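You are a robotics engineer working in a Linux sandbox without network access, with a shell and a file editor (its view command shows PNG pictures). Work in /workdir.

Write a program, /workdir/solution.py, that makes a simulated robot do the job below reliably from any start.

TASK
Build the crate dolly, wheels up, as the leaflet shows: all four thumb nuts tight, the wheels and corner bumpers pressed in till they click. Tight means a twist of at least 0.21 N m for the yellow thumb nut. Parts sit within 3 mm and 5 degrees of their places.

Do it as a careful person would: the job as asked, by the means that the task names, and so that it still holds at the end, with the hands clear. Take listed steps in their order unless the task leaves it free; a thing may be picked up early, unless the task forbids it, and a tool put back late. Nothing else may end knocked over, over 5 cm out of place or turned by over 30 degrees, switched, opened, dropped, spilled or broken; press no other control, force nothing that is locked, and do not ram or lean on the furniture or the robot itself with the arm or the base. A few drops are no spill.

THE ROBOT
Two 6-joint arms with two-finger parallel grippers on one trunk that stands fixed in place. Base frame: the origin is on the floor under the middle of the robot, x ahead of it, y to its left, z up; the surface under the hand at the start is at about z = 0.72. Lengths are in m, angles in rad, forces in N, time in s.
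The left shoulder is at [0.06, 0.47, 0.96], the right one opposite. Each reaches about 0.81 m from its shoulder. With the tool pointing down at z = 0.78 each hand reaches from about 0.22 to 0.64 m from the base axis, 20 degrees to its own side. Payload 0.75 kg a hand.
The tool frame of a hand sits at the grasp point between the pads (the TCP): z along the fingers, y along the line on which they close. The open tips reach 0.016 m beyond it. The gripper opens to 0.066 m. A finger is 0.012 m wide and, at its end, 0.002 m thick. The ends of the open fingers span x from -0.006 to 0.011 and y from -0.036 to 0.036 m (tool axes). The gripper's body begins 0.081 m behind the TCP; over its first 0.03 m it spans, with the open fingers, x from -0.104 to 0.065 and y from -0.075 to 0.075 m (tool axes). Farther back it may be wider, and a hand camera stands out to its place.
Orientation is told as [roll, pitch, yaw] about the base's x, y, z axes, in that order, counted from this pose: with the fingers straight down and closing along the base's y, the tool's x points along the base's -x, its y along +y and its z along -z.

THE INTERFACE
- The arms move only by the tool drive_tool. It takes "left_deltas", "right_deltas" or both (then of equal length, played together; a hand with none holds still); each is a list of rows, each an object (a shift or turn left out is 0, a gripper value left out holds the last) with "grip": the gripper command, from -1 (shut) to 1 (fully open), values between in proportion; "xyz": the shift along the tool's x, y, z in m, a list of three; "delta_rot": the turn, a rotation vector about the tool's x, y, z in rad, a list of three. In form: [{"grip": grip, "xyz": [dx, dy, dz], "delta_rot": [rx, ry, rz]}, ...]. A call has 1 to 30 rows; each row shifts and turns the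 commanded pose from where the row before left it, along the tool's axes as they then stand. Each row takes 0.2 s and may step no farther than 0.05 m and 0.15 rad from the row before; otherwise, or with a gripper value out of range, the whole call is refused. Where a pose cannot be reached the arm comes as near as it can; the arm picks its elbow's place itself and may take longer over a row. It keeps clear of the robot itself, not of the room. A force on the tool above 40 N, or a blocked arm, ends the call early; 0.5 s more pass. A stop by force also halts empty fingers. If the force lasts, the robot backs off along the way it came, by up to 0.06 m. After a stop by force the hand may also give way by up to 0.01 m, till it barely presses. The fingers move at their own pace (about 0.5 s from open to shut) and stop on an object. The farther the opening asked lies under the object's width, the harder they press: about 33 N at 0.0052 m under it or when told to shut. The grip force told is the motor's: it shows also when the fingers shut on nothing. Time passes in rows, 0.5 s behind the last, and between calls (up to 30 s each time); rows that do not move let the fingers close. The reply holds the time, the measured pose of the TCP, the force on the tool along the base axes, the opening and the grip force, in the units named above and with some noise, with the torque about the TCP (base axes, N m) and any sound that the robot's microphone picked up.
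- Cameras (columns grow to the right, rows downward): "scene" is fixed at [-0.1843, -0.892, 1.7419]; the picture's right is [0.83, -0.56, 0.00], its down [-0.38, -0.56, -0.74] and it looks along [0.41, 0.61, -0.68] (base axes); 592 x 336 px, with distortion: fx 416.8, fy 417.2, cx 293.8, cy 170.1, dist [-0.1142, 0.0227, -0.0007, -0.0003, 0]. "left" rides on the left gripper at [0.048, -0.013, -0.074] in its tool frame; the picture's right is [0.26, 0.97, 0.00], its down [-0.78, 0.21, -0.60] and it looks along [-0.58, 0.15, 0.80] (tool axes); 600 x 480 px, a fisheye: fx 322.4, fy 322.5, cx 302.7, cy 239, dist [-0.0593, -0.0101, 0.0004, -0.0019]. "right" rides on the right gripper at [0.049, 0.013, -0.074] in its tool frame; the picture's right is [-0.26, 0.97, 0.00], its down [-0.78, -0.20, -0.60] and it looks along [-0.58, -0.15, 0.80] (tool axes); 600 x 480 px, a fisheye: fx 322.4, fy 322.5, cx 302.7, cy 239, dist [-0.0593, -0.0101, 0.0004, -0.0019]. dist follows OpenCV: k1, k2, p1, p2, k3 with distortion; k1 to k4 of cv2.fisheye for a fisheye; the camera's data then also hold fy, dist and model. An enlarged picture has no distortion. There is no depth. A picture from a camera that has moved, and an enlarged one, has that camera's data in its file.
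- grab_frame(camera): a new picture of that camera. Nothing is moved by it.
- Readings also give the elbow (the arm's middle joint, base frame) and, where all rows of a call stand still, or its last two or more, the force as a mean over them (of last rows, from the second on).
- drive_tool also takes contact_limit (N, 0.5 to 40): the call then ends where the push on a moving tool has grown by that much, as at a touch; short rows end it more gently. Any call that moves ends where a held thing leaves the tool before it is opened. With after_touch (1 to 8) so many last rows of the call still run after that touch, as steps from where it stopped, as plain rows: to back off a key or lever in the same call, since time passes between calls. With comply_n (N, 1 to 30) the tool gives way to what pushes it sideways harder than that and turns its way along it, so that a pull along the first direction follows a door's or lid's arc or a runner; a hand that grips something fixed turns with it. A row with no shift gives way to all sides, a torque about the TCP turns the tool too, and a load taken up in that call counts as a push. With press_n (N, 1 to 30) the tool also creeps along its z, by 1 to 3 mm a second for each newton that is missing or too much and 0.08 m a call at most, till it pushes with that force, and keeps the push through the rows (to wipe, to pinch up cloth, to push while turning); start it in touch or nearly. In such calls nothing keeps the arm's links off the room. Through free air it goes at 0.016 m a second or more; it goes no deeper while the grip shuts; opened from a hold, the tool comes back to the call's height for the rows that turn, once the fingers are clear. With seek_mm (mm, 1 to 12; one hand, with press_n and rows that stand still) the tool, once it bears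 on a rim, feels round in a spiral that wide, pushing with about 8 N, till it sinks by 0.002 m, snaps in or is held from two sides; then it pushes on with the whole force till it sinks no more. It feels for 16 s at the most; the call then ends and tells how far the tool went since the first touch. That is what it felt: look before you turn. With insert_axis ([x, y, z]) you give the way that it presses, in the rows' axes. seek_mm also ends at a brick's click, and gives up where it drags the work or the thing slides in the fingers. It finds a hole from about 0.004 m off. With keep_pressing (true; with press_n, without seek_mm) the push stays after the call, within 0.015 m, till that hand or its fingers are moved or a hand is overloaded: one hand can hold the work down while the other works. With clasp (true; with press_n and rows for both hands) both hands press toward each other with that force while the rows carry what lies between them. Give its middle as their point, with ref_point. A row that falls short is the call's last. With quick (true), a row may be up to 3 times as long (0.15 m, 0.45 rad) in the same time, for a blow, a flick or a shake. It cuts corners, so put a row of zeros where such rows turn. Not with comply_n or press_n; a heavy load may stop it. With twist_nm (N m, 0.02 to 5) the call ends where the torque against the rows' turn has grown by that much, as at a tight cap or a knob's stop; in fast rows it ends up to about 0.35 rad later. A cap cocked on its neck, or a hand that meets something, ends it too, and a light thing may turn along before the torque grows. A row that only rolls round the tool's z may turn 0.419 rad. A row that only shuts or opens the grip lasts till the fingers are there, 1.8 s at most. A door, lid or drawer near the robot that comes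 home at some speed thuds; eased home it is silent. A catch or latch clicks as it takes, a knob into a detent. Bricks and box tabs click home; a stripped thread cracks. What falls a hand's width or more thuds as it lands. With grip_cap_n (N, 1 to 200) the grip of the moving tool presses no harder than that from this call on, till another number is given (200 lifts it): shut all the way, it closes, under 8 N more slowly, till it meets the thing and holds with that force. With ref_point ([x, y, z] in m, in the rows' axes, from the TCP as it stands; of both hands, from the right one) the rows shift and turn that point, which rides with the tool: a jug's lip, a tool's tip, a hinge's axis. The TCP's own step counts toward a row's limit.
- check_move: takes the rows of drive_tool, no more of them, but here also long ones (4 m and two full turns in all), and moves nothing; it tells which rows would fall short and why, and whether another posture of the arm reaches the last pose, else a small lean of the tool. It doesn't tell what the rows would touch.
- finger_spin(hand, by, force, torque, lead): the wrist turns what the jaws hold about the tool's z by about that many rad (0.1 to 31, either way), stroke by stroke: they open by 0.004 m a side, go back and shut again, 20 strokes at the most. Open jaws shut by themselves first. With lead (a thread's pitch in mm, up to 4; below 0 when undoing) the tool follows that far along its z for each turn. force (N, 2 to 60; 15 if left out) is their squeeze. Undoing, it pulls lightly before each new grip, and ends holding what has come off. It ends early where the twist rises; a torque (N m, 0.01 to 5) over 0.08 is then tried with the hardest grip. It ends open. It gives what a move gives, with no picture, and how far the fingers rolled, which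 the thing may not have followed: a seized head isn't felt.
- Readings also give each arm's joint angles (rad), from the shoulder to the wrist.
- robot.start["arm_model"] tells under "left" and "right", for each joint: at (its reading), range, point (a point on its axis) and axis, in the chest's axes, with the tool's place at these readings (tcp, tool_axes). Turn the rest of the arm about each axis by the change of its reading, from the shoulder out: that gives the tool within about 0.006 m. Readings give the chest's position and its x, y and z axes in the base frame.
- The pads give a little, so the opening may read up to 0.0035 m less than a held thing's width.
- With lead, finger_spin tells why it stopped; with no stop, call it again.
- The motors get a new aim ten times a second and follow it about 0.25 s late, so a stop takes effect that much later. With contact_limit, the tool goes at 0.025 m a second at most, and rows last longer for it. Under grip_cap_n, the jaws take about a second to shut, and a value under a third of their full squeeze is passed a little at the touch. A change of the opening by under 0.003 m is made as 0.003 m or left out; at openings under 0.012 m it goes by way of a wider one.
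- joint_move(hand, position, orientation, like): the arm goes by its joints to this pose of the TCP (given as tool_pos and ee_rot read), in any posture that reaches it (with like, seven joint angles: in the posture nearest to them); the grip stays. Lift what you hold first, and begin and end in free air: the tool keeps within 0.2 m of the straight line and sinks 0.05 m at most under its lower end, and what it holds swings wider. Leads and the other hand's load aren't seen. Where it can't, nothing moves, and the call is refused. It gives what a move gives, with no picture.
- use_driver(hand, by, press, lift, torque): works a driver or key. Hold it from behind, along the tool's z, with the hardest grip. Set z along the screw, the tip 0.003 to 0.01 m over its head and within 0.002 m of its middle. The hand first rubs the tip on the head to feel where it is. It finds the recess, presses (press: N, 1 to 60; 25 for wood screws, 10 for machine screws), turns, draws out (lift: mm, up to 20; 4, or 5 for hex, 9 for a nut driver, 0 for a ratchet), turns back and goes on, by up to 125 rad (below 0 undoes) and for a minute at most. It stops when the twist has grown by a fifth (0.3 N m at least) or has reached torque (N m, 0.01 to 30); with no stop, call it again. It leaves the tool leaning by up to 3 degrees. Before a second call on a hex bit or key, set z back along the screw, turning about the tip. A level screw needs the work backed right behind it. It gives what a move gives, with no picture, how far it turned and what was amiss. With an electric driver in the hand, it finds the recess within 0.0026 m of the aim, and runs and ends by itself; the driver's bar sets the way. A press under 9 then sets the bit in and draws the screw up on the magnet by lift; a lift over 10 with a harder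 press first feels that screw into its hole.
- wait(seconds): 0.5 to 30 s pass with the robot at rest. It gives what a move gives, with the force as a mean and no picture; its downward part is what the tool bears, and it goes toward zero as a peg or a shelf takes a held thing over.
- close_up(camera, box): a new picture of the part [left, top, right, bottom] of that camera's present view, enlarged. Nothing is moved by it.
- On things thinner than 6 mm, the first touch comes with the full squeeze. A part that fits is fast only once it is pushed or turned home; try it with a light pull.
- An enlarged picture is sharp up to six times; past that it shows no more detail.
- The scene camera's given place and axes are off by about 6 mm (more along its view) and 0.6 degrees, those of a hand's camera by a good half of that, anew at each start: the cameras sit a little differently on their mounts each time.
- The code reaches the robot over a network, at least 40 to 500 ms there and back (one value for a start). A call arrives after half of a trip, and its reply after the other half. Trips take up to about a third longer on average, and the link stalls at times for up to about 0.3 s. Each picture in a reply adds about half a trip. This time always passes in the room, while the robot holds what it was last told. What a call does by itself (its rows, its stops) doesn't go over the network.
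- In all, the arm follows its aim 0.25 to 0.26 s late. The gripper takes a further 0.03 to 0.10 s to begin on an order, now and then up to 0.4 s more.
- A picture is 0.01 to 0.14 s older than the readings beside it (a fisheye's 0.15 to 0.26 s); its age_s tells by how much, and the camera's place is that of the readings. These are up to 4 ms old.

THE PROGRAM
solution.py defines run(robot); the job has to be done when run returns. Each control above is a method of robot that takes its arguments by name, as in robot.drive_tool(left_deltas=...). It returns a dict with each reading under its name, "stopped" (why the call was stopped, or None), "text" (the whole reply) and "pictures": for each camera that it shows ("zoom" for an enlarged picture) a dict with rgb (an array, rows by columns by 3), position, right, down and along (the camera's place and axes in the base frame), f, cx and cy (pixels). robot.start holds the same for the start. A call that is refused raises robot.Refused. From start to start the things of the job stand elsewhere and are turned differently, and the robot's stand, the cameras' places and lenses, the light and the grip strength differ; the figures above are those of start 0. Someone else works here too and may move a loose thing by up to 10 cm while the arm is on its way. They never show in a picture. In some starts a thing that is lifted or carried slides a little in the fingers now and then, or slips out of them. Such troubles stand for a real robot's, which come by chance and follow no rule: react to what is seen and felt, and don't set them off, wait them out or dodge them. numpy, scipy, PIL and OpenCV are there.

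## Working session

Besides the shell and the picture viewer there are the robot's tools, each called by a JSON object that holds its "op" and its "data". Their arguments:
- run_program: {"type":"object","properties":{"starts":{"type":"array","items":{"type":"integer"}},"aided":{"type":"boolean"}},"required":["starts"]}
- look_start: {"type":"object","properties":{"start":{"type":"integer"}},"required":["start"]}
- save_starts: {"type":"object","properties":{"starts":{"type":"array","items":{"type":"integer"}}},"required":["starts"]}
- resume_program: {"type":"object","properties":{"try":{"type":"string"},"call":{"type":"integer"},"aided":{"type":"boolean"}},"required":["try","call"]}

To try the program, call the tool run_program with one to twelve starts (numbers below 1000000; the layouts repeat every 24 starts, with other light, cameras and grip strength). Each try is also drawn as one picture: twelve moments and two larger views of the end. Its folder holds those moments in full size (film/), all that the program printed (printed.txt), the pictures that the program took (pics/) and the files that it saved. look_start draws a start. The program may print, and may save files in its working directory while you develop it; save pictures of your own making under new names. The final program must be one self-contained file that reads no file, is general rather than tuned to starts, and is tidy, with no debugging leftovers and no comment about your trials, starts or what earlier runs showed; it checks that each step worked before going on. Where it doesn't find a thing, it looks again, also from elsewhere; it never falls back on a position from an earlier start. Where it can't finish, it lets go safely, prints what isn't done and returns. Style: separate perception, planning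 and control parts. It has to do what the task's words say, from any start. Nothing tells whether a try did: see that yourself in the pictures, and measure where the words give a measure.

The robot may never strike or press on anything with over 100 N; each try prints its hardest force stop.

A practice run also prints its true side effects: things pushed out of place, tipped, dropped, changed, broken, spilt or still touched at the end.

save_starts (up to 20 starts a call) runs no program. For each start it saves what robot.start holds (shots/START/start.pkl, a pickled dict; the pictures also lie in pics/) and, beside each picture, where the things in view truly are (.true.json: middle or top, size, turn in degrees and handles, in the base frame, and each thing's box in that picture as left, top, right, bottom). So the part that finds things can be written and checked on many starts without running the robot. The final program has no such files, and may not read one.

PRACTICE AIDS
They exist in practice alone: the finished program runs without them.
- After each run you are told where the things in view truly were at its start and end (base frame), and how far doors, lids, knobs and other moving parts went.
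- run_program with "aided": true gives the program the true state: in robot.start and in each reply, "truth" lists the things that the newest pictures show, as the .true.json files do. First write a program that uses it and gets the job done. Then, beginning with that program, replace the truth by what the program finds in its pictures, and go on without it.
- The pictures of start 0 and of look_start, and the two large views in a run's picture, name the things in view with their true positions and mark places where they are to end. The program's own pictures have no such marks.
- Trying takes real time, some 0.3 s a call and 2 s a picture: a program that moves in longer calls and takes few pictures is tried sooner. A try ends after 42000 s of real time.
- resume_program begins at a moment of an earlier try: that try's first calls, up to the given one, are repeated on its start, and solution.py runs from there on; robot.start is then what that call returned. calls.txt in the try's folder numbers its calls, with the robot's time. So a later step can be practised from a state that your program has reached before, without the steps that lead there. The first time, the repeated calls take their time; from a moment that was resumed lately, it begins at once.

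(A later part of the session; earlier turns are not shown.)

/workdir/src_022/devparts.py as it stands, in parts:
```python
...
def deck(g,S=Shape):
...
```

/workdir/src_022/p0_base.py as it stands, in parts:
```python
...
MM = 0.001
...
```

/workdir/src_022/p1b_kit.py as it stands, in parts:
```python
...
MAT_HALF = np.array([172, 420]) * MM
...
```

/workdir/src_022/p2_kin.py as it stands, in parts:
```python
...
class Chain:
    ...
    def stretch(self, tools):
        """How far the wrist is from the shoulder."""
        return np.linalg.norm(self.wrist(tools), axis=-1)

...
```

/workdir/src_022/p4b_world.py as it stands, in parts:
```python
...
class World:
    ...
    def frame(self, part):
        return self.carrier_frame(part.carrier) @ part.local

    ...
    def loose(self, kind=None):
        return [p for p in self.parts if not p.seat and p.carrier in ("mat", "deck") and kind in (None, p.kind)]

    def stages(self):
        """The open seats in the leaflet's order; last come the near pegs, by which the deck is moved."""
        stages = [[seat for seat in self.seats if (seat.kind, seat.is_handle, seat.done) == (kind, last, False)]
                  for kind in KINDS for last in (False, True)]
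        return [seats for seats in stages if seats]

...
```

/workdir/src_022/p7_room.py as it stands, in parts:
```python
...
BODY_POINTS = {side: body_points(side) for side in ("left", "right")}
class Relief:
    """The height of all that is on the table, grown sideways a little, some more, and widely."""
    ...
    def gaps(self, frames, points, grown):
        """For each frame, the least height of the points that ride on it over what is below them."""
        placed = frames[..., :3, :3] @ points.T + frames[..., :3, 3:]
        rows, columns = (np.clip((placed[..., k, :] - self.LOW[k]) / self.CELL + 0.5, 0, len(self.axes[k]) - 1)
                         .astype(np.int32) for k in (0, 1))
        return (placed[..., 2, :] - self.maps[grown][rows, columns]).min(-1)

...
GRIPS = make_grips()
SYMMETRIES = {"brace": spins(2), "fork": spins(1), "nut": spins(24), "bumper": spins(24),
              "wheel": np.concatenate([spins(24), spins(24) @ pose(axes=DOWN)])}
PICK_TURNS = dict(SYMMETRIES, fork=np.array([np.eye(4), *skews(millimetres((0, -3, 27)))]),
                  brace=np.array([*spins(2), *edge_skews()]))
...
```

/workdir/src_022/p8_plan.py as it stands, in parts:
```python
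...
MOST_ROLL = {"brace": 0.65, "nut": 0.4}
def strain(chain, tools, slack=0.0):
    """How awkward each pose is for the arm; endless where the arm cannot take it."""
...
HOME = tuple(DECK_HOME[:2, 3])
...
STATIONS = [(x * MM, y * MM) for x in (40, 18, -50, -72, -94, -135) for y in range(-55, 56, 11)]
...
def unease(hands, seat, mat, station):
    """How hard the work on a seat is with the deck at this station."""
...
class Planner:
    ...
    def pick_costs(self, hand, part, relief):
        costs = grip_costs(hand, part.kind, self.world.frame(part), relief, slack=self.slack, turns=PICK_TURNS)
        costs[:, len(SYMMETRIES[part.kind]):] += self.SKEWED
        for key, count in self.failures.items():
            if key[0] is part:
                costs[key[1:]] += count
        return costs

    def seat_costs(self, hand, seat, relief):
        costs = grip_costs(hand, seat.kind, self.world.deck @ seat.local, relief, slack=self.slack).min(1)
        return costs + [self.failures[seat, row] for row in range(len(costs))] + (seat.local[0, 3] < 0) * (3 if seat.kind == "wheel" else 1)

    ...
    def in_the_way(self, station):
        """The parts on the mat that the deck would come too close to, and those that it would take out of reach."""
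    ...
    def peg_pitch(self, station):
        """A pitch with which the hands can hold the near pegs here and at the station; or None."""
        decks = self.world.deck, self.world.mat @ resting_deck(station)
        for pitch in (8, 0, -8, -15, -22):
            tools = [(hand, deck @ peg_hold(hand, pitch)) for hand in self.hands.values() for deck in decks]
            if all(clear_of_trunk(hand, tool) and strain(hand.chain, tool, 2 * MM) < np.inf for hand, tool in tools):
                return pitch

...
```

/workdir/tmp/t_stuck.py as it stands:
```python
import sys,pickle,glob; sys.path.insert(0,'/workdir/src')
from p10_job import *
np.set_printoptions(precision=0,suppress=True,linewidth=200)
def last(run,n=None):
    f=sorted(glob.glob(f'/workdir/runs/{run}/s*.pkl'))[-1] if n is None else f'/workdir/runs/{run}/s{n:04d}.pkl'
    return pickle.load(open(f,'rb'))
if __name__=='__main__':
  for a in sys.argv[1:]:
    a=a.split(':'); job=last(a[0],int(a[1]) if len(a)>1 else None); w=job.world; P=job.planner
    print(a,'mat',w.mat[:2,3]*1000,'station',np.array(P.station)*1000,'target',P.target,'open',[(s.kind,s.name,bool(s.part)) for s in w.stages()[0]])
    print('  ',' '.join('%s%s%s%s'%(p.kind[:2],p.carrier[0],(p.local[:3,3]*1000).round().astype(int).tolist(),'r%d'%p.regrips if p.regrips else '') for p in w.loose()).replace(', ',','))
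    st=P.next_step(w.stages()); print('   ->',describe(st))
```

```bash
cd /workdir; cat src/p5_hand.py; cat src/devtail.py; cat src/devlog.py
```

```text
from p0_base import *
from p2_kin import *
from p1b_kit import *
from p4_belief import *
# ======================================================================
# Control: the arms
# ======================================================================

SIDES = ("left", "right")


class Trouble(Exception):
    """A step did not go as it should."""


class Stopped(Trouble):
    """The robot ended a move by itself."""


def read_pose(reply, side):
    axes = Rotation.from_euler("xyz", reply[side + "_ee_rot"]).as_matrix() @ DOWN
    return pose(reply[side + "_tool_pos"], axes)


class Hand:
    """One arm. Poses are true ones; the commands lead them by the joints' sag and friction."""

    SAG = np.array([[0, -2.5, 0, 0, 1.5, 0], [0, -28, -9, 0, 0, 0]]) * 1e-3
    BAND = np.array([[2, 1.5, 5.5, 2, 2, 1.5], [0, 16.5, 0, 0, 0, 0]]) * 1e-3
    REVERSAL = 1.2e-3
    STIFFNESS = np.array([43, 265, 227, 10.4, 37, 10.4]) * 1.5

    def __init__(self, rig, side):
        self.rig, self.side = rig, side
        self.chain = rig.belief.chains[side]
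        self.command = read_pose(rig.robot.start, side)
        self.way = np.zeros(6)
        self.trim = np.zeros((2, 6))
        self.mount = self.given_mount = None
        self.load, self.held_width, self.parked = None, 0.0, False
        self.read(rig.robot.start)
        self.goal = self.q

    def read(self, reply):
        self.note(read_pose(reply, self.side))
        self.joints = reply[self.side + "_joint angles"]
        self.width = reply[self.side + "_width"]
        self.squeeze = reply[self.side + "_finger_force"]
        self.force = np.array(reply[self.side + "_contact_force"])
        self.torque = np.array(reply[self.side + "_torque"])

    def note(self, reading):
        self.q = self.chain.solve(reading)
        self.rig.belief.follow(self.side, self.q)

    @property
    def tool(self):
        return self.rig.belief.true_tool(self.side, self.q)

    def reading_for(self, tool):
        return self.rig.belief.reading_for(self.side, tool)

    def lead(self, q):
        loads = self.chain.loads(q)
        sag, band = self.SAG[0] + self.SAG[1] * loads, self.BAND[0] + self.BAND[1] * np.abs(loads)
        share = (self.way + 1) / 2
        return sag + band * self.way + (1 - share) * self.trim[0] + share * self.trim[1]

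    def aim(self, q):
        """The command that brings the joints from their last goal to these readings."""
        self.way = np.clip(self.way + (q - self.goal) / self.REVERSAL, -1, 1)
        self.goal = q
        return self.chain.forward(q + self.lead(q))

    def aims(self, tools, force=(0, 0, 0), point=(0, 0, 0)):
        """The commands for these poses, with the joints wound up to press with this force at a point of the tool."""
        commands = []
        for tool in tools:
            q = self.reading_for(tool)
            torques = self.chain.jacobian(q).T @ np.r_[force, np.cross(tool[:3, :3] @ point, force)]
            commands.append(self.aim(q + torques / self.STIFFNESS))
        return commands

    def relaxed(self):
        """The command under which the joints rest where they are, in the middle of their friction."""
        self.goal, self.way = self.q, np.zeros(6)
        return self.aim(self.q)

    def learn_lag(self):
        """After a move through free air: lead further where a joint fell short, and start from here."""
        short = np.clip(self.goal - self.q, -0.02, 0.02)
        share = (self.way + 1) / 2
        self.trim += short * (0.15 + 0.35 * np.array([1 - share, share]))
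        self.trim = np.clip(self.trim, -0.035, 0.035)
        self.goal = self.q

    def restart(self):
        """Tell the robot to stay as it is: after a stop or a shortfall it has changed its command."""
        command = self.relaxed()
        angles = Rotation.from_matrix(command[:3, :3] @ DOWN).as_euler("xyz")
        try:
            self.rig.read(self.rig.robot.joint_move(hand=self.side, position=command[:3, 3].tolist(),
                                                    orientation=angles.tolist(), like=list(self.joints)))
        except self.rig.robot.Refused:
            note("RESTART REFUSED")  #D
            command = self.chain.forward(self.q)
        self.command, self.goal = command, self.q

    def follow(self, tools, still=1, free=True, force=(0, 0, 0), point=(0, 0, 0), quick=False):
        self.rig.drive({self: self.aims(tools, force, point)}, still, quick=quick)
        if free:
            self.learn_lag()

    def seek(self, way):
        """Let the robot feel for the hole that the load has missed."""
        try:
            self.rig.send({self: [{}] * 3}, press_n=8, seek_mm=3, insert_axis=(way @ self.tool[:3, :3]).tolist())
        except Stopped:
            self.check_load()
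        else:
            self.restart()

    def holds_load(self):
        return self.squeeze > 8 and self.width > self.held_width - 4 * MM

    def check_load(self):
        if not self.holds_load():
            raise Trouble(f"the {self.load.kind} has left the hand")

    def move(self, tool, step=0.02, turn_step=0.1, **options):
        start = self.rig.belief.true_tool(self.side, self.goal)
        self.follow(line(start, tool, step, turn_step), **options)

    def miss(self, tool, point=(0, 0, 0)):
        """The twist from where the tool is to this pose, taken at a point that rides with the tool."""
        return twist_between(self.tool @ pose(point), tool @ pose(point))

    def settle(self, tool, within=0.7 * MM, turn_within=0.012, tries=5, point=(0, 0, 0), weights=(1, 1, 1)):
        """Correct the pose in free air till it is near enough."""
        far_off = 0
        for attempt in range(tries + 1):
            miss = self.miss(tool, point)
            if np.linalg.norm(miss[:3] * weights) < within and np.linalg.norm(miss[3:]) < turn_within:
                return
            far_off = (far_off + 1) * (np.linalg.norm(miss[:3]) > 5 * MM + within)
            if far_off == 3:
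                self.trim *= 0
                raise Trouble("something is in the way of the hand")
            if attempt < tries:
                self.follow([tool])

    def grip(self, width):
        if width == 0 or abs(width - self.width) > 2 * MM:
            self.rig.drive({self: []}, 0, width)

    def release(self, width):
        """Stop pushing and twisting, then open the jaws."""
        self.rig.drive({self: [self.relaxed()]}, 1, width)


class Rig:
    """The robot with both arms."""

    ROWS = 30

    def __init__(self, robot):
        self.robot = robot
        chest = np.array(robot.start["chest position"])
        self.belief = Belief({side: Chain(chest + robot.start["arm_model"][side]["point"][1]) for side in SIDES})
        self.hands = {side: Hand(self, side) for side in SIDES}
        self.clicks = 0

    def read(self, reply):
        for hand in self.hands.values():
            hand.read(reply)
        self.clicks += any(sound in str(reply.get("heard")) for sound in ("snap", "click"))

    def send(self, rows, **options):
        try:
            reply = self.robot.drive_tool(**{hand.side + "_deltas": steps for hand, steps in rows.items()}, **options)
        except self.robot.Refused as refusal:
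            for hand in rows:
                hand.restart()
            raise Trouble(f"the move was refused: {refusal}")
        self.read(reply)
        if reply["stopped"] or "out of reach" in reply["text"]:
            note("STOP", [line for line in reply["text"].split("\n") if "out of reach" in line or line.startswith("stopped")])  #D
            fell_short = max(np.abs(hand.goal - hand.q).max() for hand in rows) > 0.08
            for hand in rows:
                hand.restart()
            if reply["stopped"] or fell_short:
                raise Stopped(reply["stopped"] or "the arm cannot go there")

    def drive(self, commands, still=1, width=None, quick=False):
        """Take the hands through lists of commanded poses of equal length, rest, and then set the jaws."""
        rows = {hand: [] for hand in commands}
        for targets in zip(*commands.values()):
            count = max(len(line(hand.command, target, 0.045, 0.44 if quick else 0.14))
                        for hand, target in zip(commands, targets))
            for hand, target in zip(commands, targets):
                start = hand.command
                for k in range(count):
                    after = blend(start, target, (k + 1) / count)
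                    step = inverse(hand.command) @ after
                    rows[hand].append({"xyz": step[:3, 3].tolist(), "delta_rot": turn_vector(step).tolist()})
                    hand.command = after
        last = [{}] * still + ([] if width is None else [{"grip": float(min(2 * width / FULL_WIDTH - 1, 1))}])
        rows = {hand: steps + last for hand, steps in rows.items()}
        for first in range(0, len(next(iter(rows.values()))), self.ROWS):
            self.send({hand: steps[first:first + self.ROWS] for hand, steps in rows.items()}, quick=quick)


# development logging
import pickle, sys, time, types
np.set_printoptions(precision=1, suppress=True, linewidth=220)
LOG = {}


def note(*a):
    print(LOG["robot"]._n, *['%.2f' % x if isinstance(x, (float, np.floating)) else x for x in a], file=LOG["f"], flush=True)


def show(view, tag, bodies, others=()):
    LOG["k"] = LOG.get("k", 0) + 1
    image = cv2.resize(view.rgb[:, :, ::-1], None, fx=2, fy=2)
    for x, y in Outline(view, bodies, others).pixels:
        cv2.circle(image, (int(2 * x + 1), int(2 * y + 1)), 1, (0, 255, 0), -1)
    cv2.imwrite('o%04d_%s%d.jpg' % (LOG["robot"]._n, tag, LOG["k"] % 10), image, [cv2.IMWRITE_JPEG_QUALITY, 70])


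def checkpoint(job):
    robot, job.rig.robot = job.rig.robot, None
    with open('s%04d.pkl' % robot._n, 'wb') as f:
        pickle.dump(job, f)
    job.rig.robot = robot
    note('CHECKPOINT t=%.0f cpu=%.0f' % (robot._time, time.process_time()))
    if job.troubles >= 12 or time.time() - robot._t > 6300:
        job.troubles = job.MOST_TROUBLES
        raise SystemExit


class Logged:
    def __init__(s, robot):
        s._r, s.start, s.Refused, s._f = robot, robot.start, robot.Refused, open('log.pkl', 'wb')
        s._n, s._time, s._t = 0, 0, time.time()
        s._dump('start', {}, robot.start)

    def _dump(s, name, kw, r):
        r = dict(r)
        r['pictures'] = {c: {a: b for a, b in p.items() if a != 'rgb'} for c, p in r.get('pictures', {}).items()}
        pickle.dump((s._n, name, kw, r, time.time() - s._t), s._f)
        s._f.flush()

    def __getattr__(s, name):
        def call(**kw):
            if time.time() - s._t > 7000:
                raise SystemExit('wall time')
            r = getattr(s._r, name)(**kw)
            s._n, s._time = s._n + 1, r.get('time', s._time)
            s._dump(name, kw, r)
            return r
        return call


def run(robot):
    module = sys.modules['p10_job'] = types.ModuleType('p10_job')
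    for name, thing in list(globals().items()):
        if isinstance(thing, type) and thing.__module__ == Job.__module__ and thing is not Job:
            thing.__module__ = 'p10_job'
            setattr(module, name, thing)
    Job.__module__, module.Job = 'p10_job', Job
    LOG.update(f=open('x.txt', 'w'), robot=Logged(robot))
    try:
        run_job(LOG["robot"])
    except SystemExit:
        print('stopped early')
"""development logging"""
import numpy as np, time
np.set_printoptions(precision=1,suppress=True,linewidth=220)
class S: f=None; robot=None; n=0; pictures=False; last=None
def note(*a):
    if S.f is None: return
    a=['%.2f'%x if isinstance(x,(float,np.floating)) else x for x in a]
    print(getattr(S.robot,'_n',''),*a,file=S.f,flush=True)
def show(view,tag,bodies,others=()):
    if not S.pictures: return
    import cv2
    from dev import overlay
    S.n+=1; cv2.imwrite('o%04d_%s%d.jpg'%(getattr(S.robot,'_n',0),tag,S.n%10),overlay(view,bodies,others),[cv2.IMWRITE_JPEG_QUALITY,80])
def checkpoint(job):
    import pickle
    if S.f is None: return
    r=job.rig.robot; job.rig.robot=None
    pickle.dump(job,open('s%04d.pkl'%r._n,'wb')); job.rig.robot=r
    note('CHECKPOINT t=%.0f cpu=%.0f'%(r._time,time.process_time()))
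    if S.last and S.last(job): raise SystemExit
def start(robot,pictures=False,state=None,last=None):
    import pickle
    from xlog import Logged
    S.f=open('x.txt','w'); S.robot=Logged(robot); S.pictures=pictures; S.last=last
    if state:
        job=pickle.load(open(state,'rb')); job.rig.robot=S.robot; S.robot._n=int(state[-8:-4]); return job
    return S.robot
```

```bash
cd /workdir/tmp; cat > t_why.py <<'EOF'
from t_stuck import *
def why(job,part):
    w=job.world;P=job.planner
    relief=Relief(w,[part])
    f=w.frame(part); print('part',part.kind,f[:3,3]*1000,'z axis',f[:3,2]*100,'y axis',f[:3,1]*100,'score',part.score,'regrips',part.regrips,'slack',P.slack)
    for hand in P.hands.values():
        grips=GRIPS[part.kind]
        tools=f@PICK_TURNS[part.kind]@np.array([g.tool for g in grips])[:,None]
        level=np.abs(tools[...,2,1])<MOST_ROLL.get(part.kind,.25)
        st=strain(hand.chain,tools)
        gb=relief.gaps(tools,BODY_POINTS[hand.side],Relief.WIDE)
        gf=relief.gaps(tools,grips[0].fingers,Relief.TIGHT)
        ok=level&np.isfinite(st)
        print(hand.side,'level',level.sum(),'strain',np.isfinite(st).sum(),'both',ok.sum(),'body',(ok&(gb>9*MM)).sum(),'fingers',(ok&(gf>.5*MM)).sum(),'all',(ok&(gb>9*MM)&(gf>.5*MM)).sum(), 'best body gap',gb[ok].max()*1000 if ok.any() else None)
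        pc=P.pick_costs(hand,part,relief); print('   pick',pc.min(1).round(1))
        for seat in w.stages()[0]:
            if seat.kind==part.kind: print('   seat',seat.name,P.seat_costs(hand,seat,relief).round(1))
if __name__=='__main__':
  np.set_printoptions(precision=1,suppress=True,linewidth=200)
  for a in sys.argv[2:]:
    a=a.split(':'); job=last(a[0],int(a[1]) if len(a)>1 else None)
    print(a, 'MAT_HALF',MAT_HALF)
    for part in job.world.loose(sys.argv[1]): why(job,part)
EOF
python3 t_why.py fork 022_start61:218 022_start68:158; cd ..; awk '$1>=205 && $1<=260' runs/022_start61/x.txt | grep -v "anchor mat" | cut -c1-150
```

```text
['022_start61', '218'] MAT_HALF [0.2 0.4]
part fork [397.3 289.9 725.6] z axis [-0.7 17.1 98.5] y axis [-96.6 -25.5   3.8] score 0.41267201148885563 regrips 0 slack 0.0
left level 108 strain 104 both 86 body 82 fingers 86 all 82 best body gap 70.53291610242141
   pick [0.2 0.8 5.3 5.7 6.2 6.9 7.9 0.4 0.9 2.  2.2 2.5 2.9 3.4 4.  9.2 2.5 6.7]
   seat far left [inf inf inf inf inf inf inf inf inf inf inf inf inf inf inf inf inf inf]
right level 108 strain 0 both 0 body 0 fingers 0 all 0 best body gap None
   pick [inf inf inf inf inf inf inf inf inf inf inf inf inf inf inf inf inf inf]
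   seat far left [inf inf inf inf inf inf inf inf inf inf inf inf inf inf inf inf inf inf]
['022_start68', '158'] MAT_HALF [0.2 0.4]
part fork [292.8 456.4 722.1] z axis [-0.7 14.4 99. ] y axis [-85.   52.   -8.1] score 0.49009875117292595 regrips 0 slack 0.0
left level 108 strain 99 both 48 body 44 fingers 0 all 0 best body gap 71.01100540971062
   pick [inf inf inf inf inf inf inf inf inf inf inf inf inf inf inf inf inf inf]
   seat far left [0.5 1.1 0.3 0.7 1.3 1.9 2.7 inf inf 1.1 2.3 inf inf inf inf inf 1.2 1.8]
   seat near left [1.  1.1 1.3 1.8 2.4 3.2 4.2 1.2 1.7 2.1 2.4 2.7 3.1 3.6 4.1 5.3 2.2 2.8]
right level 108 strain 0 both 0 body 0 fingers 0 all 0 best body gap None
   pick [inf inf inf inf inf inf inf inf inf inf inf inf inf inf inf inf inf inf]
   seat far left [inf inf inf inf inf inf inf inf inf inf inf inf inf inf inf inf inf inf]
   seat near left [inf inf inf inf inf inf inf inf inf inf inf inf inf inf inf inf inf inf]
part fork [290.6 453.9 716.4] z axis [-6.1 11.3 99.2] y axis [-84.5  52.3 -11.2] score 0.43418613817013063 regrips 0 slack 0.0
left level 126 strain 87 both 58 body 49 fingers 0 all 0 best body gap 60.49024514135204
   pick [inf inf inf inf inf inf inf inf inf inf inf inf inf inf inf inf inf inf]
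   seat far left [0.5 1.1 0.3 0.7 1.3 1.9 2.7 inf inf 1.1 2.3 inf inf inf inf inf 1.2 1.8]
   seat near left [1.  1.1 1.3 1.8 2.4 3.2 4.2 1.2 1.7 2.1 2.4 2.7 3.1 3.6 4.1 5.3 2.2 2.8]
right level 126 strain 0 both 0 body 0 fingers 0 all 0 best body gap None
   pick [inf inf inf inf inf inf inf inf inf inf inf inf inf inf inf inf inf inf]
   seat far left [inf inf inf inf inf inf inf inf inf inf inf inf inf inf inf inf inf inf]
   seat near left [inf inf inf inf inf inf inf inf inf inf inf inf inf inf inf inf inf inf]
205   anchor deck 0.58 990 [ 0.9  0.6 -0.   0.8 -2.3  0.1] 
205   refit fork 0.56 334 [-0.  -0.  -0.2 -1.  -1.6 -2.2]
209   lined up [ 0.2 -0.5  0.2 -2.5 -1.3 -1.5]
211   anchor deck 0.62 953 [ 0.9  0.2 -0.1 -0.7 -1.1  0.3] 
211   refit fork 0.53 328 [ 0.1 -0.   0.2 -5.7  0.7  4.3]
211   hooked [-0.6  0.5  8.7] [1.  8.5 6.2] [ 6.3 -8.6  0.5]
212   lower 7.50 lag 0.36 [-12.9  17.1   0.7]
213   lower 2.25 lag 1.98 [ 4.2 -4.   1.9]
214   lower -3.00 lag 4.32 [ 0.6 -0.4  4.6]
215   anchor deck 0.63 965 [ 0.1  0.1  0.1  0.2 -0.5  0. ] 
215   refit fork 0.50 321 [-0.3  0.1  0.1  0.3  4.8 -7.6]
215   down [0.4 1.1 8.6] [ 0.6 -0.4  4.6]
218   anchor deck 0.52 1523 [ 0.3  0.3  0.7  0.7  2.8 -2.2] 
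218   refit fork 0.55 268 [ 0.6 -0.2  0.2  1.7 -4.6  4.6]
218   verify fork near left [0.6 0.2 6.7]
218 CHECKPOINT t=378 cpu=29
218 STEP None
220 go left 15 [381.5 307.1 839. ] lean 0 q [-4.6  2.5 20.3 -0.1  8.8 -1.8] miss [-0.6 -2.8 -1.2 -4.8 -0.4 10. ]
221   refit fork 0.51 211 [  0.5  -0.7   0.2 -13.3   4.6   6.2]
221 CHECKPOINT t=385 cpu=30
221 STEP None
222 go left 3 [382.1 306.  839. ] lean 0 q [-4.7  2.6 20.3 -0.1  8.8 -2. ] miss [-0.1 -1.9  0.1 -5.5 -2.8  0.8]
223   refit fork 0.50 203 [-0.3 -0.  -0.  -3.4 -0.7  2.4]
223 CHECKPOINT t=388 cpu=32
223 STEP None
224 go left 3 [381.9 305.8 839. ] lean 0 q [-4.7  2.6 20.2 -0.1  8.8 -2. ] miss [-0.7 -1.   0.1 -5.4 -2.4  0.1]
225   refit fork 0.51 211 [-0.  -0.  -0.   3.   0.5 -1.4]
225 CHECKPOINT t=392 cpu=33
225 STEP None
226 go left 3 [381.8 305.9 839. ] lean 0 q [-4.7  2.6 20.3 -0.1  8.8 -2. ] miss [ 0.1 -0.3  0.3 -3.5 -3.1  0.1]
227   refit fork 0.50 203 [-0.2  0.1  0.3 -0.7  0.2 -0.6]
228 go left 10 [305.  500.  955.7] lean 0 q [ 1.2 -3.  22.4 -0.1 12.2  1.5] miss [-0.8 -0.2  0.5 -1.9 -6.6  1.3]
```

```bash
cd /workdir; grep -E "ADMIT|FORGET|STEP|TROUBLE|SEARCH" runs/022_start68/x.txt | cut -c1-170; grep -E "ADMIT|FORGET|STEP|TROUBLE|SEARCH" runs/022_start61/x.txt | cut -c1-170
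```

```text
5 ADMIT fork 0.43 [ 506.6 -233.   727.1] tilt 1 []
5 ADMIT fork 0.48 [ 380.4 -227.5  726. ] tilt 0 []
5 ADMIT fork 0.50 [ 380.3 -227.3  726. ] tilt 0 []
5 ADMIT wheel 0.62 [ 543.3 -292.   745.6] tilt 0 []
7 ADMIT nut 0.69 [ 380.2 -298.7  725.4] tilt 1 []
9 ADMIT bumper 0.68 [ 538.  -389.5  729.8] tilt 6 []
9 ADMIT bumper 0.92 [ 325.6 -346.8  724.7] tilt 0 []
11 ADMIT nut 0.59 [ 473.1 -399.7  725.4] tilt 37 []
15 ADMIT fork 0.48 [ 515.3 -235.8  726.6] tilt 0 []
15 ADMIT wheel 0.76 [ 651.6 -303.9  738.6] tilt 0 []
17 ADMIT fork 0.52 [ 515.7 -235.3  726.4] tilt 1 []
17 ADMIT bumper 0.96 [ 543.8 -391.4  724.1] tilt 2 []
22 ADMIT bumper 0.75 [466.6 430.9 727.4] tilt 3 []
22 ADMIT bumper 0.86 [526.2 385.9 726.4] tilt 0 []
24 ADMIT nut 0.55 [243.2 260.9 719.3] tilt 0 []
26 ADMIT fork 0.46 [291.6 457.6 721.9] tilt 9 []
26 ADMIT fork 0.49 [291.4 457.5 722.5] tilt 8 []
26 ADMIT nut 0.61 [384.6 530.7 719.7] tilt 1 []
28 ADMIT fork 0.43 [289.2 455.1 716.7] tilt 7 []
30 ADMIT wheel 0.77 [403.  452.3 739.5] tilt 1 []
32 ADMIT fork 0.39 [512.6 282.2 725.4] tilt 0 []
32 ADMIT wheel 0.72 [601.5 346.1 744.7] tilt 1 []
34 ADMIT fork 0.42 [511.2 282.2 726.6] tilt 0 []
36 STEP carry left brace [-133.7  172.3    6.6] grip 0 cost 1.4 to near
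59 STEP carry left brace [-133.6 -172.5    7.4] grip 9 cost 4.8 to far
90 STEP carry left fork [ 72.2 258.4   0.2] grip 1 cost 2.0 to far left
93 TROUBLE the fork is no longer there
93 STEP carry right fork [  72.  -258.5    0.1] grip 2 cost 2.0 to far right
131 STEP carry right fork [ -55.  -258.9    0.3] grip 0 cost 2.3 to near right
158 STEP None
162 ADMIT fork 0.40 [292.7 455.1 722.6] tilt 9 []
164 STEP None
166 ADMIT fork 0.41 [292.6 455.1 722.7] tilt 9 []
166 ADMIT fork 0.42 [292.4 455.1 723.1] tilt 8 []
168 STEP None
170 ADMIT fork 0.42 [292.6 455.  722.6] tilt 9 []
170 ADMIT fork 0.43 [292.4 455.1 723.1] tilt 8 []
172 STEP None
174 ADMIT fork 0.39 [292.6 455.1 722.5] tilt 9 []
5 ADMIT fork 0.52 [ 393.6 -392.2  726.7] tilt 0 []
5 ADMIT nut 0.75 [ 384.1 -460.1  726.1] tilt 0 []
5 ADMIT wheel 0.73 [ 464.5 -462.5  751.5] tilt 89 []
9 ADMIT nut 0.52 [ 489.5 -556.2  723.6] tilt 34 []
9 ADMIT bumper 0.97 [ 301.2 -497.2  725.6] tilt 0 []
15 ADMIT fork 0.45 [ 521.5 -391.6  726.8] tilt 0 []
15 ADMIT fork 0.46 [ 521.3 -391.7  727.1] tilt 0 []
15 ADMIT bumper 0.78 [ 579.  -541.2  726.5] tilt 0 []
17 ADMIT wheel 0.62 [ 555.1 -462.5  751.1] tilt 90 []
22 ADMIT fork 0.50 [520.4 128.  726.5] tilt 1 []
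22 ADMIT wheel 0.70 [555.7 185.1 745.4] tilt 0 []
22 ADMIT bumper 0.88 [553.3 262.6 726.4] tilt 0 []
24 ADMIT nut 0.60 [246.7 139.4 719.6] tilt 1 []
24 ADMIT wheel 0.69 [378.8 204.4 745.5] tilt 0 []
26 ADMIT bumper 0.95 [301.7 285.  723.8] tilt 1 []
30 ADMIT fork 0.52 [398.6 288.4 725.9] tilt 11 []
30 ADMIT nut 0.67 [629.  351.8 719.4] tilt 1 []
36 STEP carry right brace [-134.6  172.3    9.1] grip 2 cost 1.3 to far
50 TROUBLE stopped in row 4 (right hand): the held thing left the tool; the commanded pose is now the measured one
50 SEARCH brace 0
53 ADMIT brace 0.57 [257.4 -39.1 707.3] tilt 6 []
53 STEP carry right brace [-134.7 -172.1    9.8] grip 1 cost 2.0 to far
85 STEP None
88 ADMIT brace 0.95 [309.2  36.6 735.1] tilt 0 []
88 STEP carry right brace [-138.5  165.7    9. ] grip 0 cost 1.0 to near
127 STEP carry right fork [  72.  -258.5    0.8] grip 0 cost 1.8 to far right
157 STEP carry right fork [ -54.8 -258.4    0.6] grip 0 cost 2.9 to near right
184 STEP carry left fork [ 72.1 258.6   0.3] grip 1 cost 3.1 to near left
218 STEP None
221 STEP None
223 STEP None
225 STEP None
```

```bash
cd /workdir/tmp; cat > t_why2.py <<'EOF'
from t_stuck import *
np.set_printoptions(precision=1,suppress=True,linewidth=200)
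job=last('022_start61',218); w=job.world;P=job.planner
part=w.loose('fork')[0]; relief=Relief(w,[part]); seat=w.stages()[0][0]
f=w.deck@seat.local; print(f[:3,3]*1000)
for hand in P.hands.values():
    grips=GRIPS['fork']
    tools=f@SYMMETRIES['fork']@np.array([g.tool for g in grips])[:,None]
    print(hand.side,'roll',np.abs(tools[...,2,1]).T)
    print(' strain',strain(hand.chain,tools).T); print(' stretch',hand.chain.stretch(tools).T*1000)
    print(' body',relief.gaps(tools,BODY_POINTS[hand.side],Relief.WIDE).T*1000)
    print(' fing',relief.gaps(tools,grips[0].fingers,Relief.TIGHT).T*1000)
print('unease here',unease(P.hands,seat,w.mat,P.station), 'at home', unease(P.hands,seat,w.mat,HOME))
for st in STATIONS:
    u=unease(P.hands,seat,w.mat,st)
    if u<2: print(np.array(st)*1000,round(u,2),P.peg_pitch(st),[(p.kind,(p.local[:3,3]*1000).round()) for p in P.in_the_way(st)])
EOF
python3 t_why2.py
```

```text
[552.8   7.3 749.9]
left roll [[0. 0. 0. 0. 0. 0. 0. 0. 0. 0. 0. 0. 0. 0. 0. 0. 0. 0.]]
 strain [[inf inf inf inf inf inf inf inf inf inf inf inf inf inf inf inf inf inf]]
 stretch [[681.8 661.9 642.8 625.  610.8 598.4 588.  712.5 742.9 674.9 695.2 715.8 736.1 753.5 770.1 785.9 645.8 619.3]]
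 body [[101.3 104.  100.7  91.   84.6  79.   66.8  99.6  72.1  89.7  81.2  76.3  67.4  66.8  55.2  43.   95.2  85.3]]
 fing [[20.  20.  20.  20.  19.9 19.9 19.9 20.  20.  20.  20.  20.  20.  19.9 19.9 19.9 20.  20. ]]
right roll [[0. 0. 0. 0. 0. 0. 0. 0. 0. 0. 0. 0. 0. 0. 0. 0. 0. 0.]]
 strain [[inf inf inf inf inf inf inf inf inf inf inf inf inf inf inf inf inf inf]]
 stretch [[680.8 701.1 721.7 742.  759.3 776.  791.7 651.7 625.2 687.7 667.8 648.7 630.8 616.7 604.2 593.8 718.4 748.8]]
 body [[101.3 104.  100.7  91.   84.6  79.   66.8  99.6  72.1  89.7  81.2  76.3  67.4  66.8  55.2  43.   95.2  85.3]]
 fing [[20.  20.  20.  20.  19.9 19.9 19.9 20.  20.  20.  20.  20.  20.  19.9 19.9 19.9 20.  20. ]]
unease here inf at home inf
[40. 44.] 1.85 8 []
[40. 55.] 1.59 8 []
[18. 11.] 1.83 8 []
[18. 22.] 1.6 8 []
[18. 33.] 1.21 8 []
[18. 44.] 1.16 8 []
[18. 55.] 0.73 8 []
[-50. -55.] 1.71 8 [('brace', array([-191.,   90.,  -19.]))]
[-50. -44.] 1.26 8 [('brace', array([-191.,   90.,  -19.]))]
[-50. -33.] 1.2 8 [('brace', array([-191.,   90.,  -19.]))]
[-50. -22.] 0.85 8 [('brace', array([-191.,   90.,  -19.]))]
[-50. -11.] 0.71 8 [('brace', array([-191.,   90.,  -19.]))]
[-50.   0.] 0.71 8 [('brace', array([-191.,   90.,  -19.]))]
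[-50.  11.] 0.31 8 [('brace', array([-191.,   90.,  -19.]))]
[-50.  22.] 0.31 8 [('brace', array([-191.,   90.,  -19.]))]
[-50.  33.] 0.32 8 [('brace', array([-191.,   90.,  -19.]))]
[-50.  44.] 0.08 8 [('brace', array([-191.,   90.,  -19.]))]
[-50.  55.] 0.08 8 [('nut', array([-201.,  270.,   -7.])), ('brace', array([-191.,   90.,  -19.]))]
[-72. -55.] 1.19 8 [('brace', array([-191.,   90.,  -19.]))]
[-72. -44.] 0.94 8 [('brace', array([-191.,   90.,  -19.]))]
[-72. -33.] 0.71 8 [('brace', array([-191.,   90.,  -19.]))]
[-72. -22.] 0.71 8 [('brace', array([-191.,   90.,  -19.]))]
[-72. -11.] 0.32 8 [('brace', array([-191.,   90.,  -19.]))]
[-72.   0.] 0.31 8 [('brace', array([-191.,   90.,  -19.]))]
[-72.  11.] 0.32 8 [('brace', array([-191.,   90.,  -19.]))]
[-72.  22.] 0.08 8 [('brace', array([-191.,   90.,  -19.]))]
[-72.  33.] 0.08 8 [('brace', array([-191.,   90.,  -19.]))]
[-72.  44.] 0.08 8 [('nut', array([-201.,  270.,   -7.])), ('brace', array([-191.,   90.,  -19.]))]
[-72.  55.] 0.0 8 [('nut', array([-201.,  270.,   -7.])), ('brace', array([-191.,   90.,  -19.]))]
[-94. -55.] 0.7 0 [('brace', array([-191.,   90.,  -19.]))]
[-94. -44.] 0.7 0 [('brace', array([-191.,   90.,  -19.]))]
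[-94. -33.] 0.52 0 [('brace', array([-191.,   90.,  -19.]))]
[-94. -22.] 0.31 0 [('brace', array([-191.,   90.,  -19.]))]
[-94. -11.] 0.31 0 [('brace', array([-191.,   90.,  -19.]))]
[-94.   0.] 0.09 0 [('brace', array([-191.,   90.,  -19.]))]
[-94.  11.] 0.08 0 [('brace', array([-191.,   90.,  -19.]))]
[-94.  22.] 0.08 0 [('brace', array([-191.,   90.,  -19.]))]
[-94.  33.] 0.0 0 [('brace', array([-191.,   90.,  -19.]))]
[-94.  44.] 0.0 0 [('nut', array([-201.,  270.,   -7.])), ('brace', array([-191.,   90.,  -19.]))]
[-94.  55.] 0.0 0 [('nut', array([-201.,  270.,   -7.])), ('brace', array([-191.,   90.,  -19.]))]
[-135.  -55.] 0.3 -22 [('brace', array([-191.,   90.,  -19.]))]
[-135.  -44.] 0.3 -22 [('brace', array([-191.,   90.,  -19.]))]
[-135.  -33.] 0.07 -22 [('brace', array([-191.,   90.,  -19.]))]
[-135.  -22.] 0.07 -22 [('brace', array([-191.,   90.,  -19.]))]
[-135.  -11.] 0.07 -22 [('brace', array([-191.,   90.,  -19.]))]
[-135.    0.] 0.0 -22 [('brace', array([-191.,   90.,  -19.]))]
[-135.   11.] 0.0 -22 [('brace', array([-191.,   90.,  -19.]))]
[-135.   22.] 0.0 -22 [('brace', array([-191.,   90.,  -19.]))]
[-135.   33.] 0.0 -22 [('brace', array([-191.,   90.,  -19.]))]
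[-135.   44.] 0.0 -22 [('nut', array([-201.,  270.,   -7.])), ('brace', array([-191.,   90.,  -19.]))]
[-135.   55.] 0.0 -22 [('nut', array([-201.,  270.,   -7.])), ('brace', array([-191.,   90.,  -19.]))]
```

```bash
cd /workdir; grep -E "ADMIT|FORGET|STEP|TROUBLE|SEARCH|deck at|turned" runs/022_start70/x.txt | awk '$1>34' | cut -c1-170
```

```text
36 STEP carry right brace [-135.4 -171.4   10.3] grip 0 cost 1.0 to near
66 STEP carry left fork [-20.8 262.4   0.2] grip 0 cost 0.2 to ('mat', array([-60., 330.,   0.]))
83 STEP carry right brace [-135.1  172.7    9. ] grip 3 cost 2.3 to ('deck', array([-12.,   0.,   4.]))
104 STEP carry left fork [118.3 251.3  -0. ] grip 2 cost 2.6 to ('mat', array([-140.,  330.,    0.]))
123 STEP Shift(station=(-0.094, 0.055), pitch=8)
150   deck at [-0.1 -0.2  0.1 -0.4  5.7 -2.5] from [-93.6  55.5]
150 STEP carry right brace [-12.3   0.3   4.9] grip 2 cost 1.3 to far
164 TROUBLE stopped in row 9 (right hand): the held thing left the tool; the commanded pose is now the measured one
164 SEARCH brace 0
168 ADMIT brace 0.82 [440.8 -23.2 744.9] tilt 12 []
168 STEP None
170 ADMIT brace 0.51 [661.5 -76.8 722.3] tilt 28 []
170 STEP None
172 ADMIT brace 0.77 [680.4 -80.2 724.9] tilt 2 []
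176 STEP carry left brace [35.8  1.3 -0. ] grip 7 cost 15.3 to ('deck', array([-12.,   0.,   4.]))
202 STEP carry right brace [-11.8   0.4   4.2] grip 2 cost 2.4 to far
228 STEP carry left fork [-59.7 330.4   0.3] grip 0 cost 1.6 to far left
259 STEP carry right fork [ -55.4 -258.2    1.1] grip 0 cost 2.0 to far right
290 STEP carry left fork [-139.5  330.1    0.3] grip 0 cost 3.0 to near left
303 TROUBLE stopped in row 14 (left hand): the held thing left the tool; the commanded pose is now the measured one
303 SEARCH fork 0
326 ADMIT fork 0.45 [ 571.3 -338.1  726.4] tilt 1 []
326 ADMIT fork 0.46 [ 571.5 -338.   726.4] tilt 0 []
346 ADMIT fork 0.49 [ 571.9 -338.3  725.7] tilt 0 []
352 SEARCH fork 1
363 ADMIT fork 0.39 [340.9 204.3 732.5] tilt 18 []
363 ADMIT fork 0.39 [340.7 204.6 732. ] tilt 18 []
363 STEP carry right fork [  72.2 -258.1   -0.6] grip 0 cost 2.4 to near right
388 STEP carry left fork [-157.9  285.2    6.2] grip 1 cost 8.1 to near left
417 STEP carry right nut [ -65.  -325.5   -0.9] grip 0 cost 0.0 to far right
447 STEP fasten right nut far right cost 0.0
530   turned 2.14
537   turned 1.59
539   turned 4.30
541   turned 13.36
543   turned 20.16
545   turned 25.99
547   turned 28.75
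550 STEP carry left nut [ 19.5 453.   -7.5] grip 0 cost 1.0 to near left
581 STEP fasten left nut near left cost 0.0
667   turned 1.16
669   turned 25.78
671   turned 53.41
673   turned 55.46
675   turned 57.19
677   turned 58.18
680   turned 63.24
682   turned 56.63
684   turned 68.32
687 STEP carry right nut [-118.9 -358.1   -1.1] grip 1 cost 1.2 to near right
709 STEP fasten right nut near right cost 0.0
789   turned -8.21
792   turned 14.55
794   turned 38.82
804   turned 11.77
806   turned 12.35
808   turned 17.69
810   turned 16.33
813 STEP Shift(station=(-0.094, 0.055), pitch=0)
841   deck at [ 0.2 -1.   0.9 -0.9  9.1 -0.5] from [-95.2  56.4]
841 STEP carry left nut [-166.4  370.3   -1.7] grip 1 cost 0.2 to far left
909 STEP Shift(station=(-0.135, 0.044), pitch=0)
937   deck at [-1.7  0.1  1.3 -1.5 -3.4 -2.8] from [-134.5   43.9]
937 STEP fasten left nut far left cost 0.0
1032   turned 54.75
1034   turned 76.33
1036   turned 89.75
1039 STEP carry right wheel [  15.3 -328.5   24.9] grip 0 cost 0.0 to far right
1064 STEP fasten right wheel far right cost 0.0
1076 STEP carry left wheel [161.9 369.4  19.2] grip 11 cost 9.2 to far left
1105 STEP fasten left wheel far left cost 0.0
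1116 STEP Shift(station=(-0.05, 0.0), pitch=-15)
1131 TROUBLE the deck is not where it was
1139 STEP None
1146 STEP None
1152 STEP None
1158 STEP None
```

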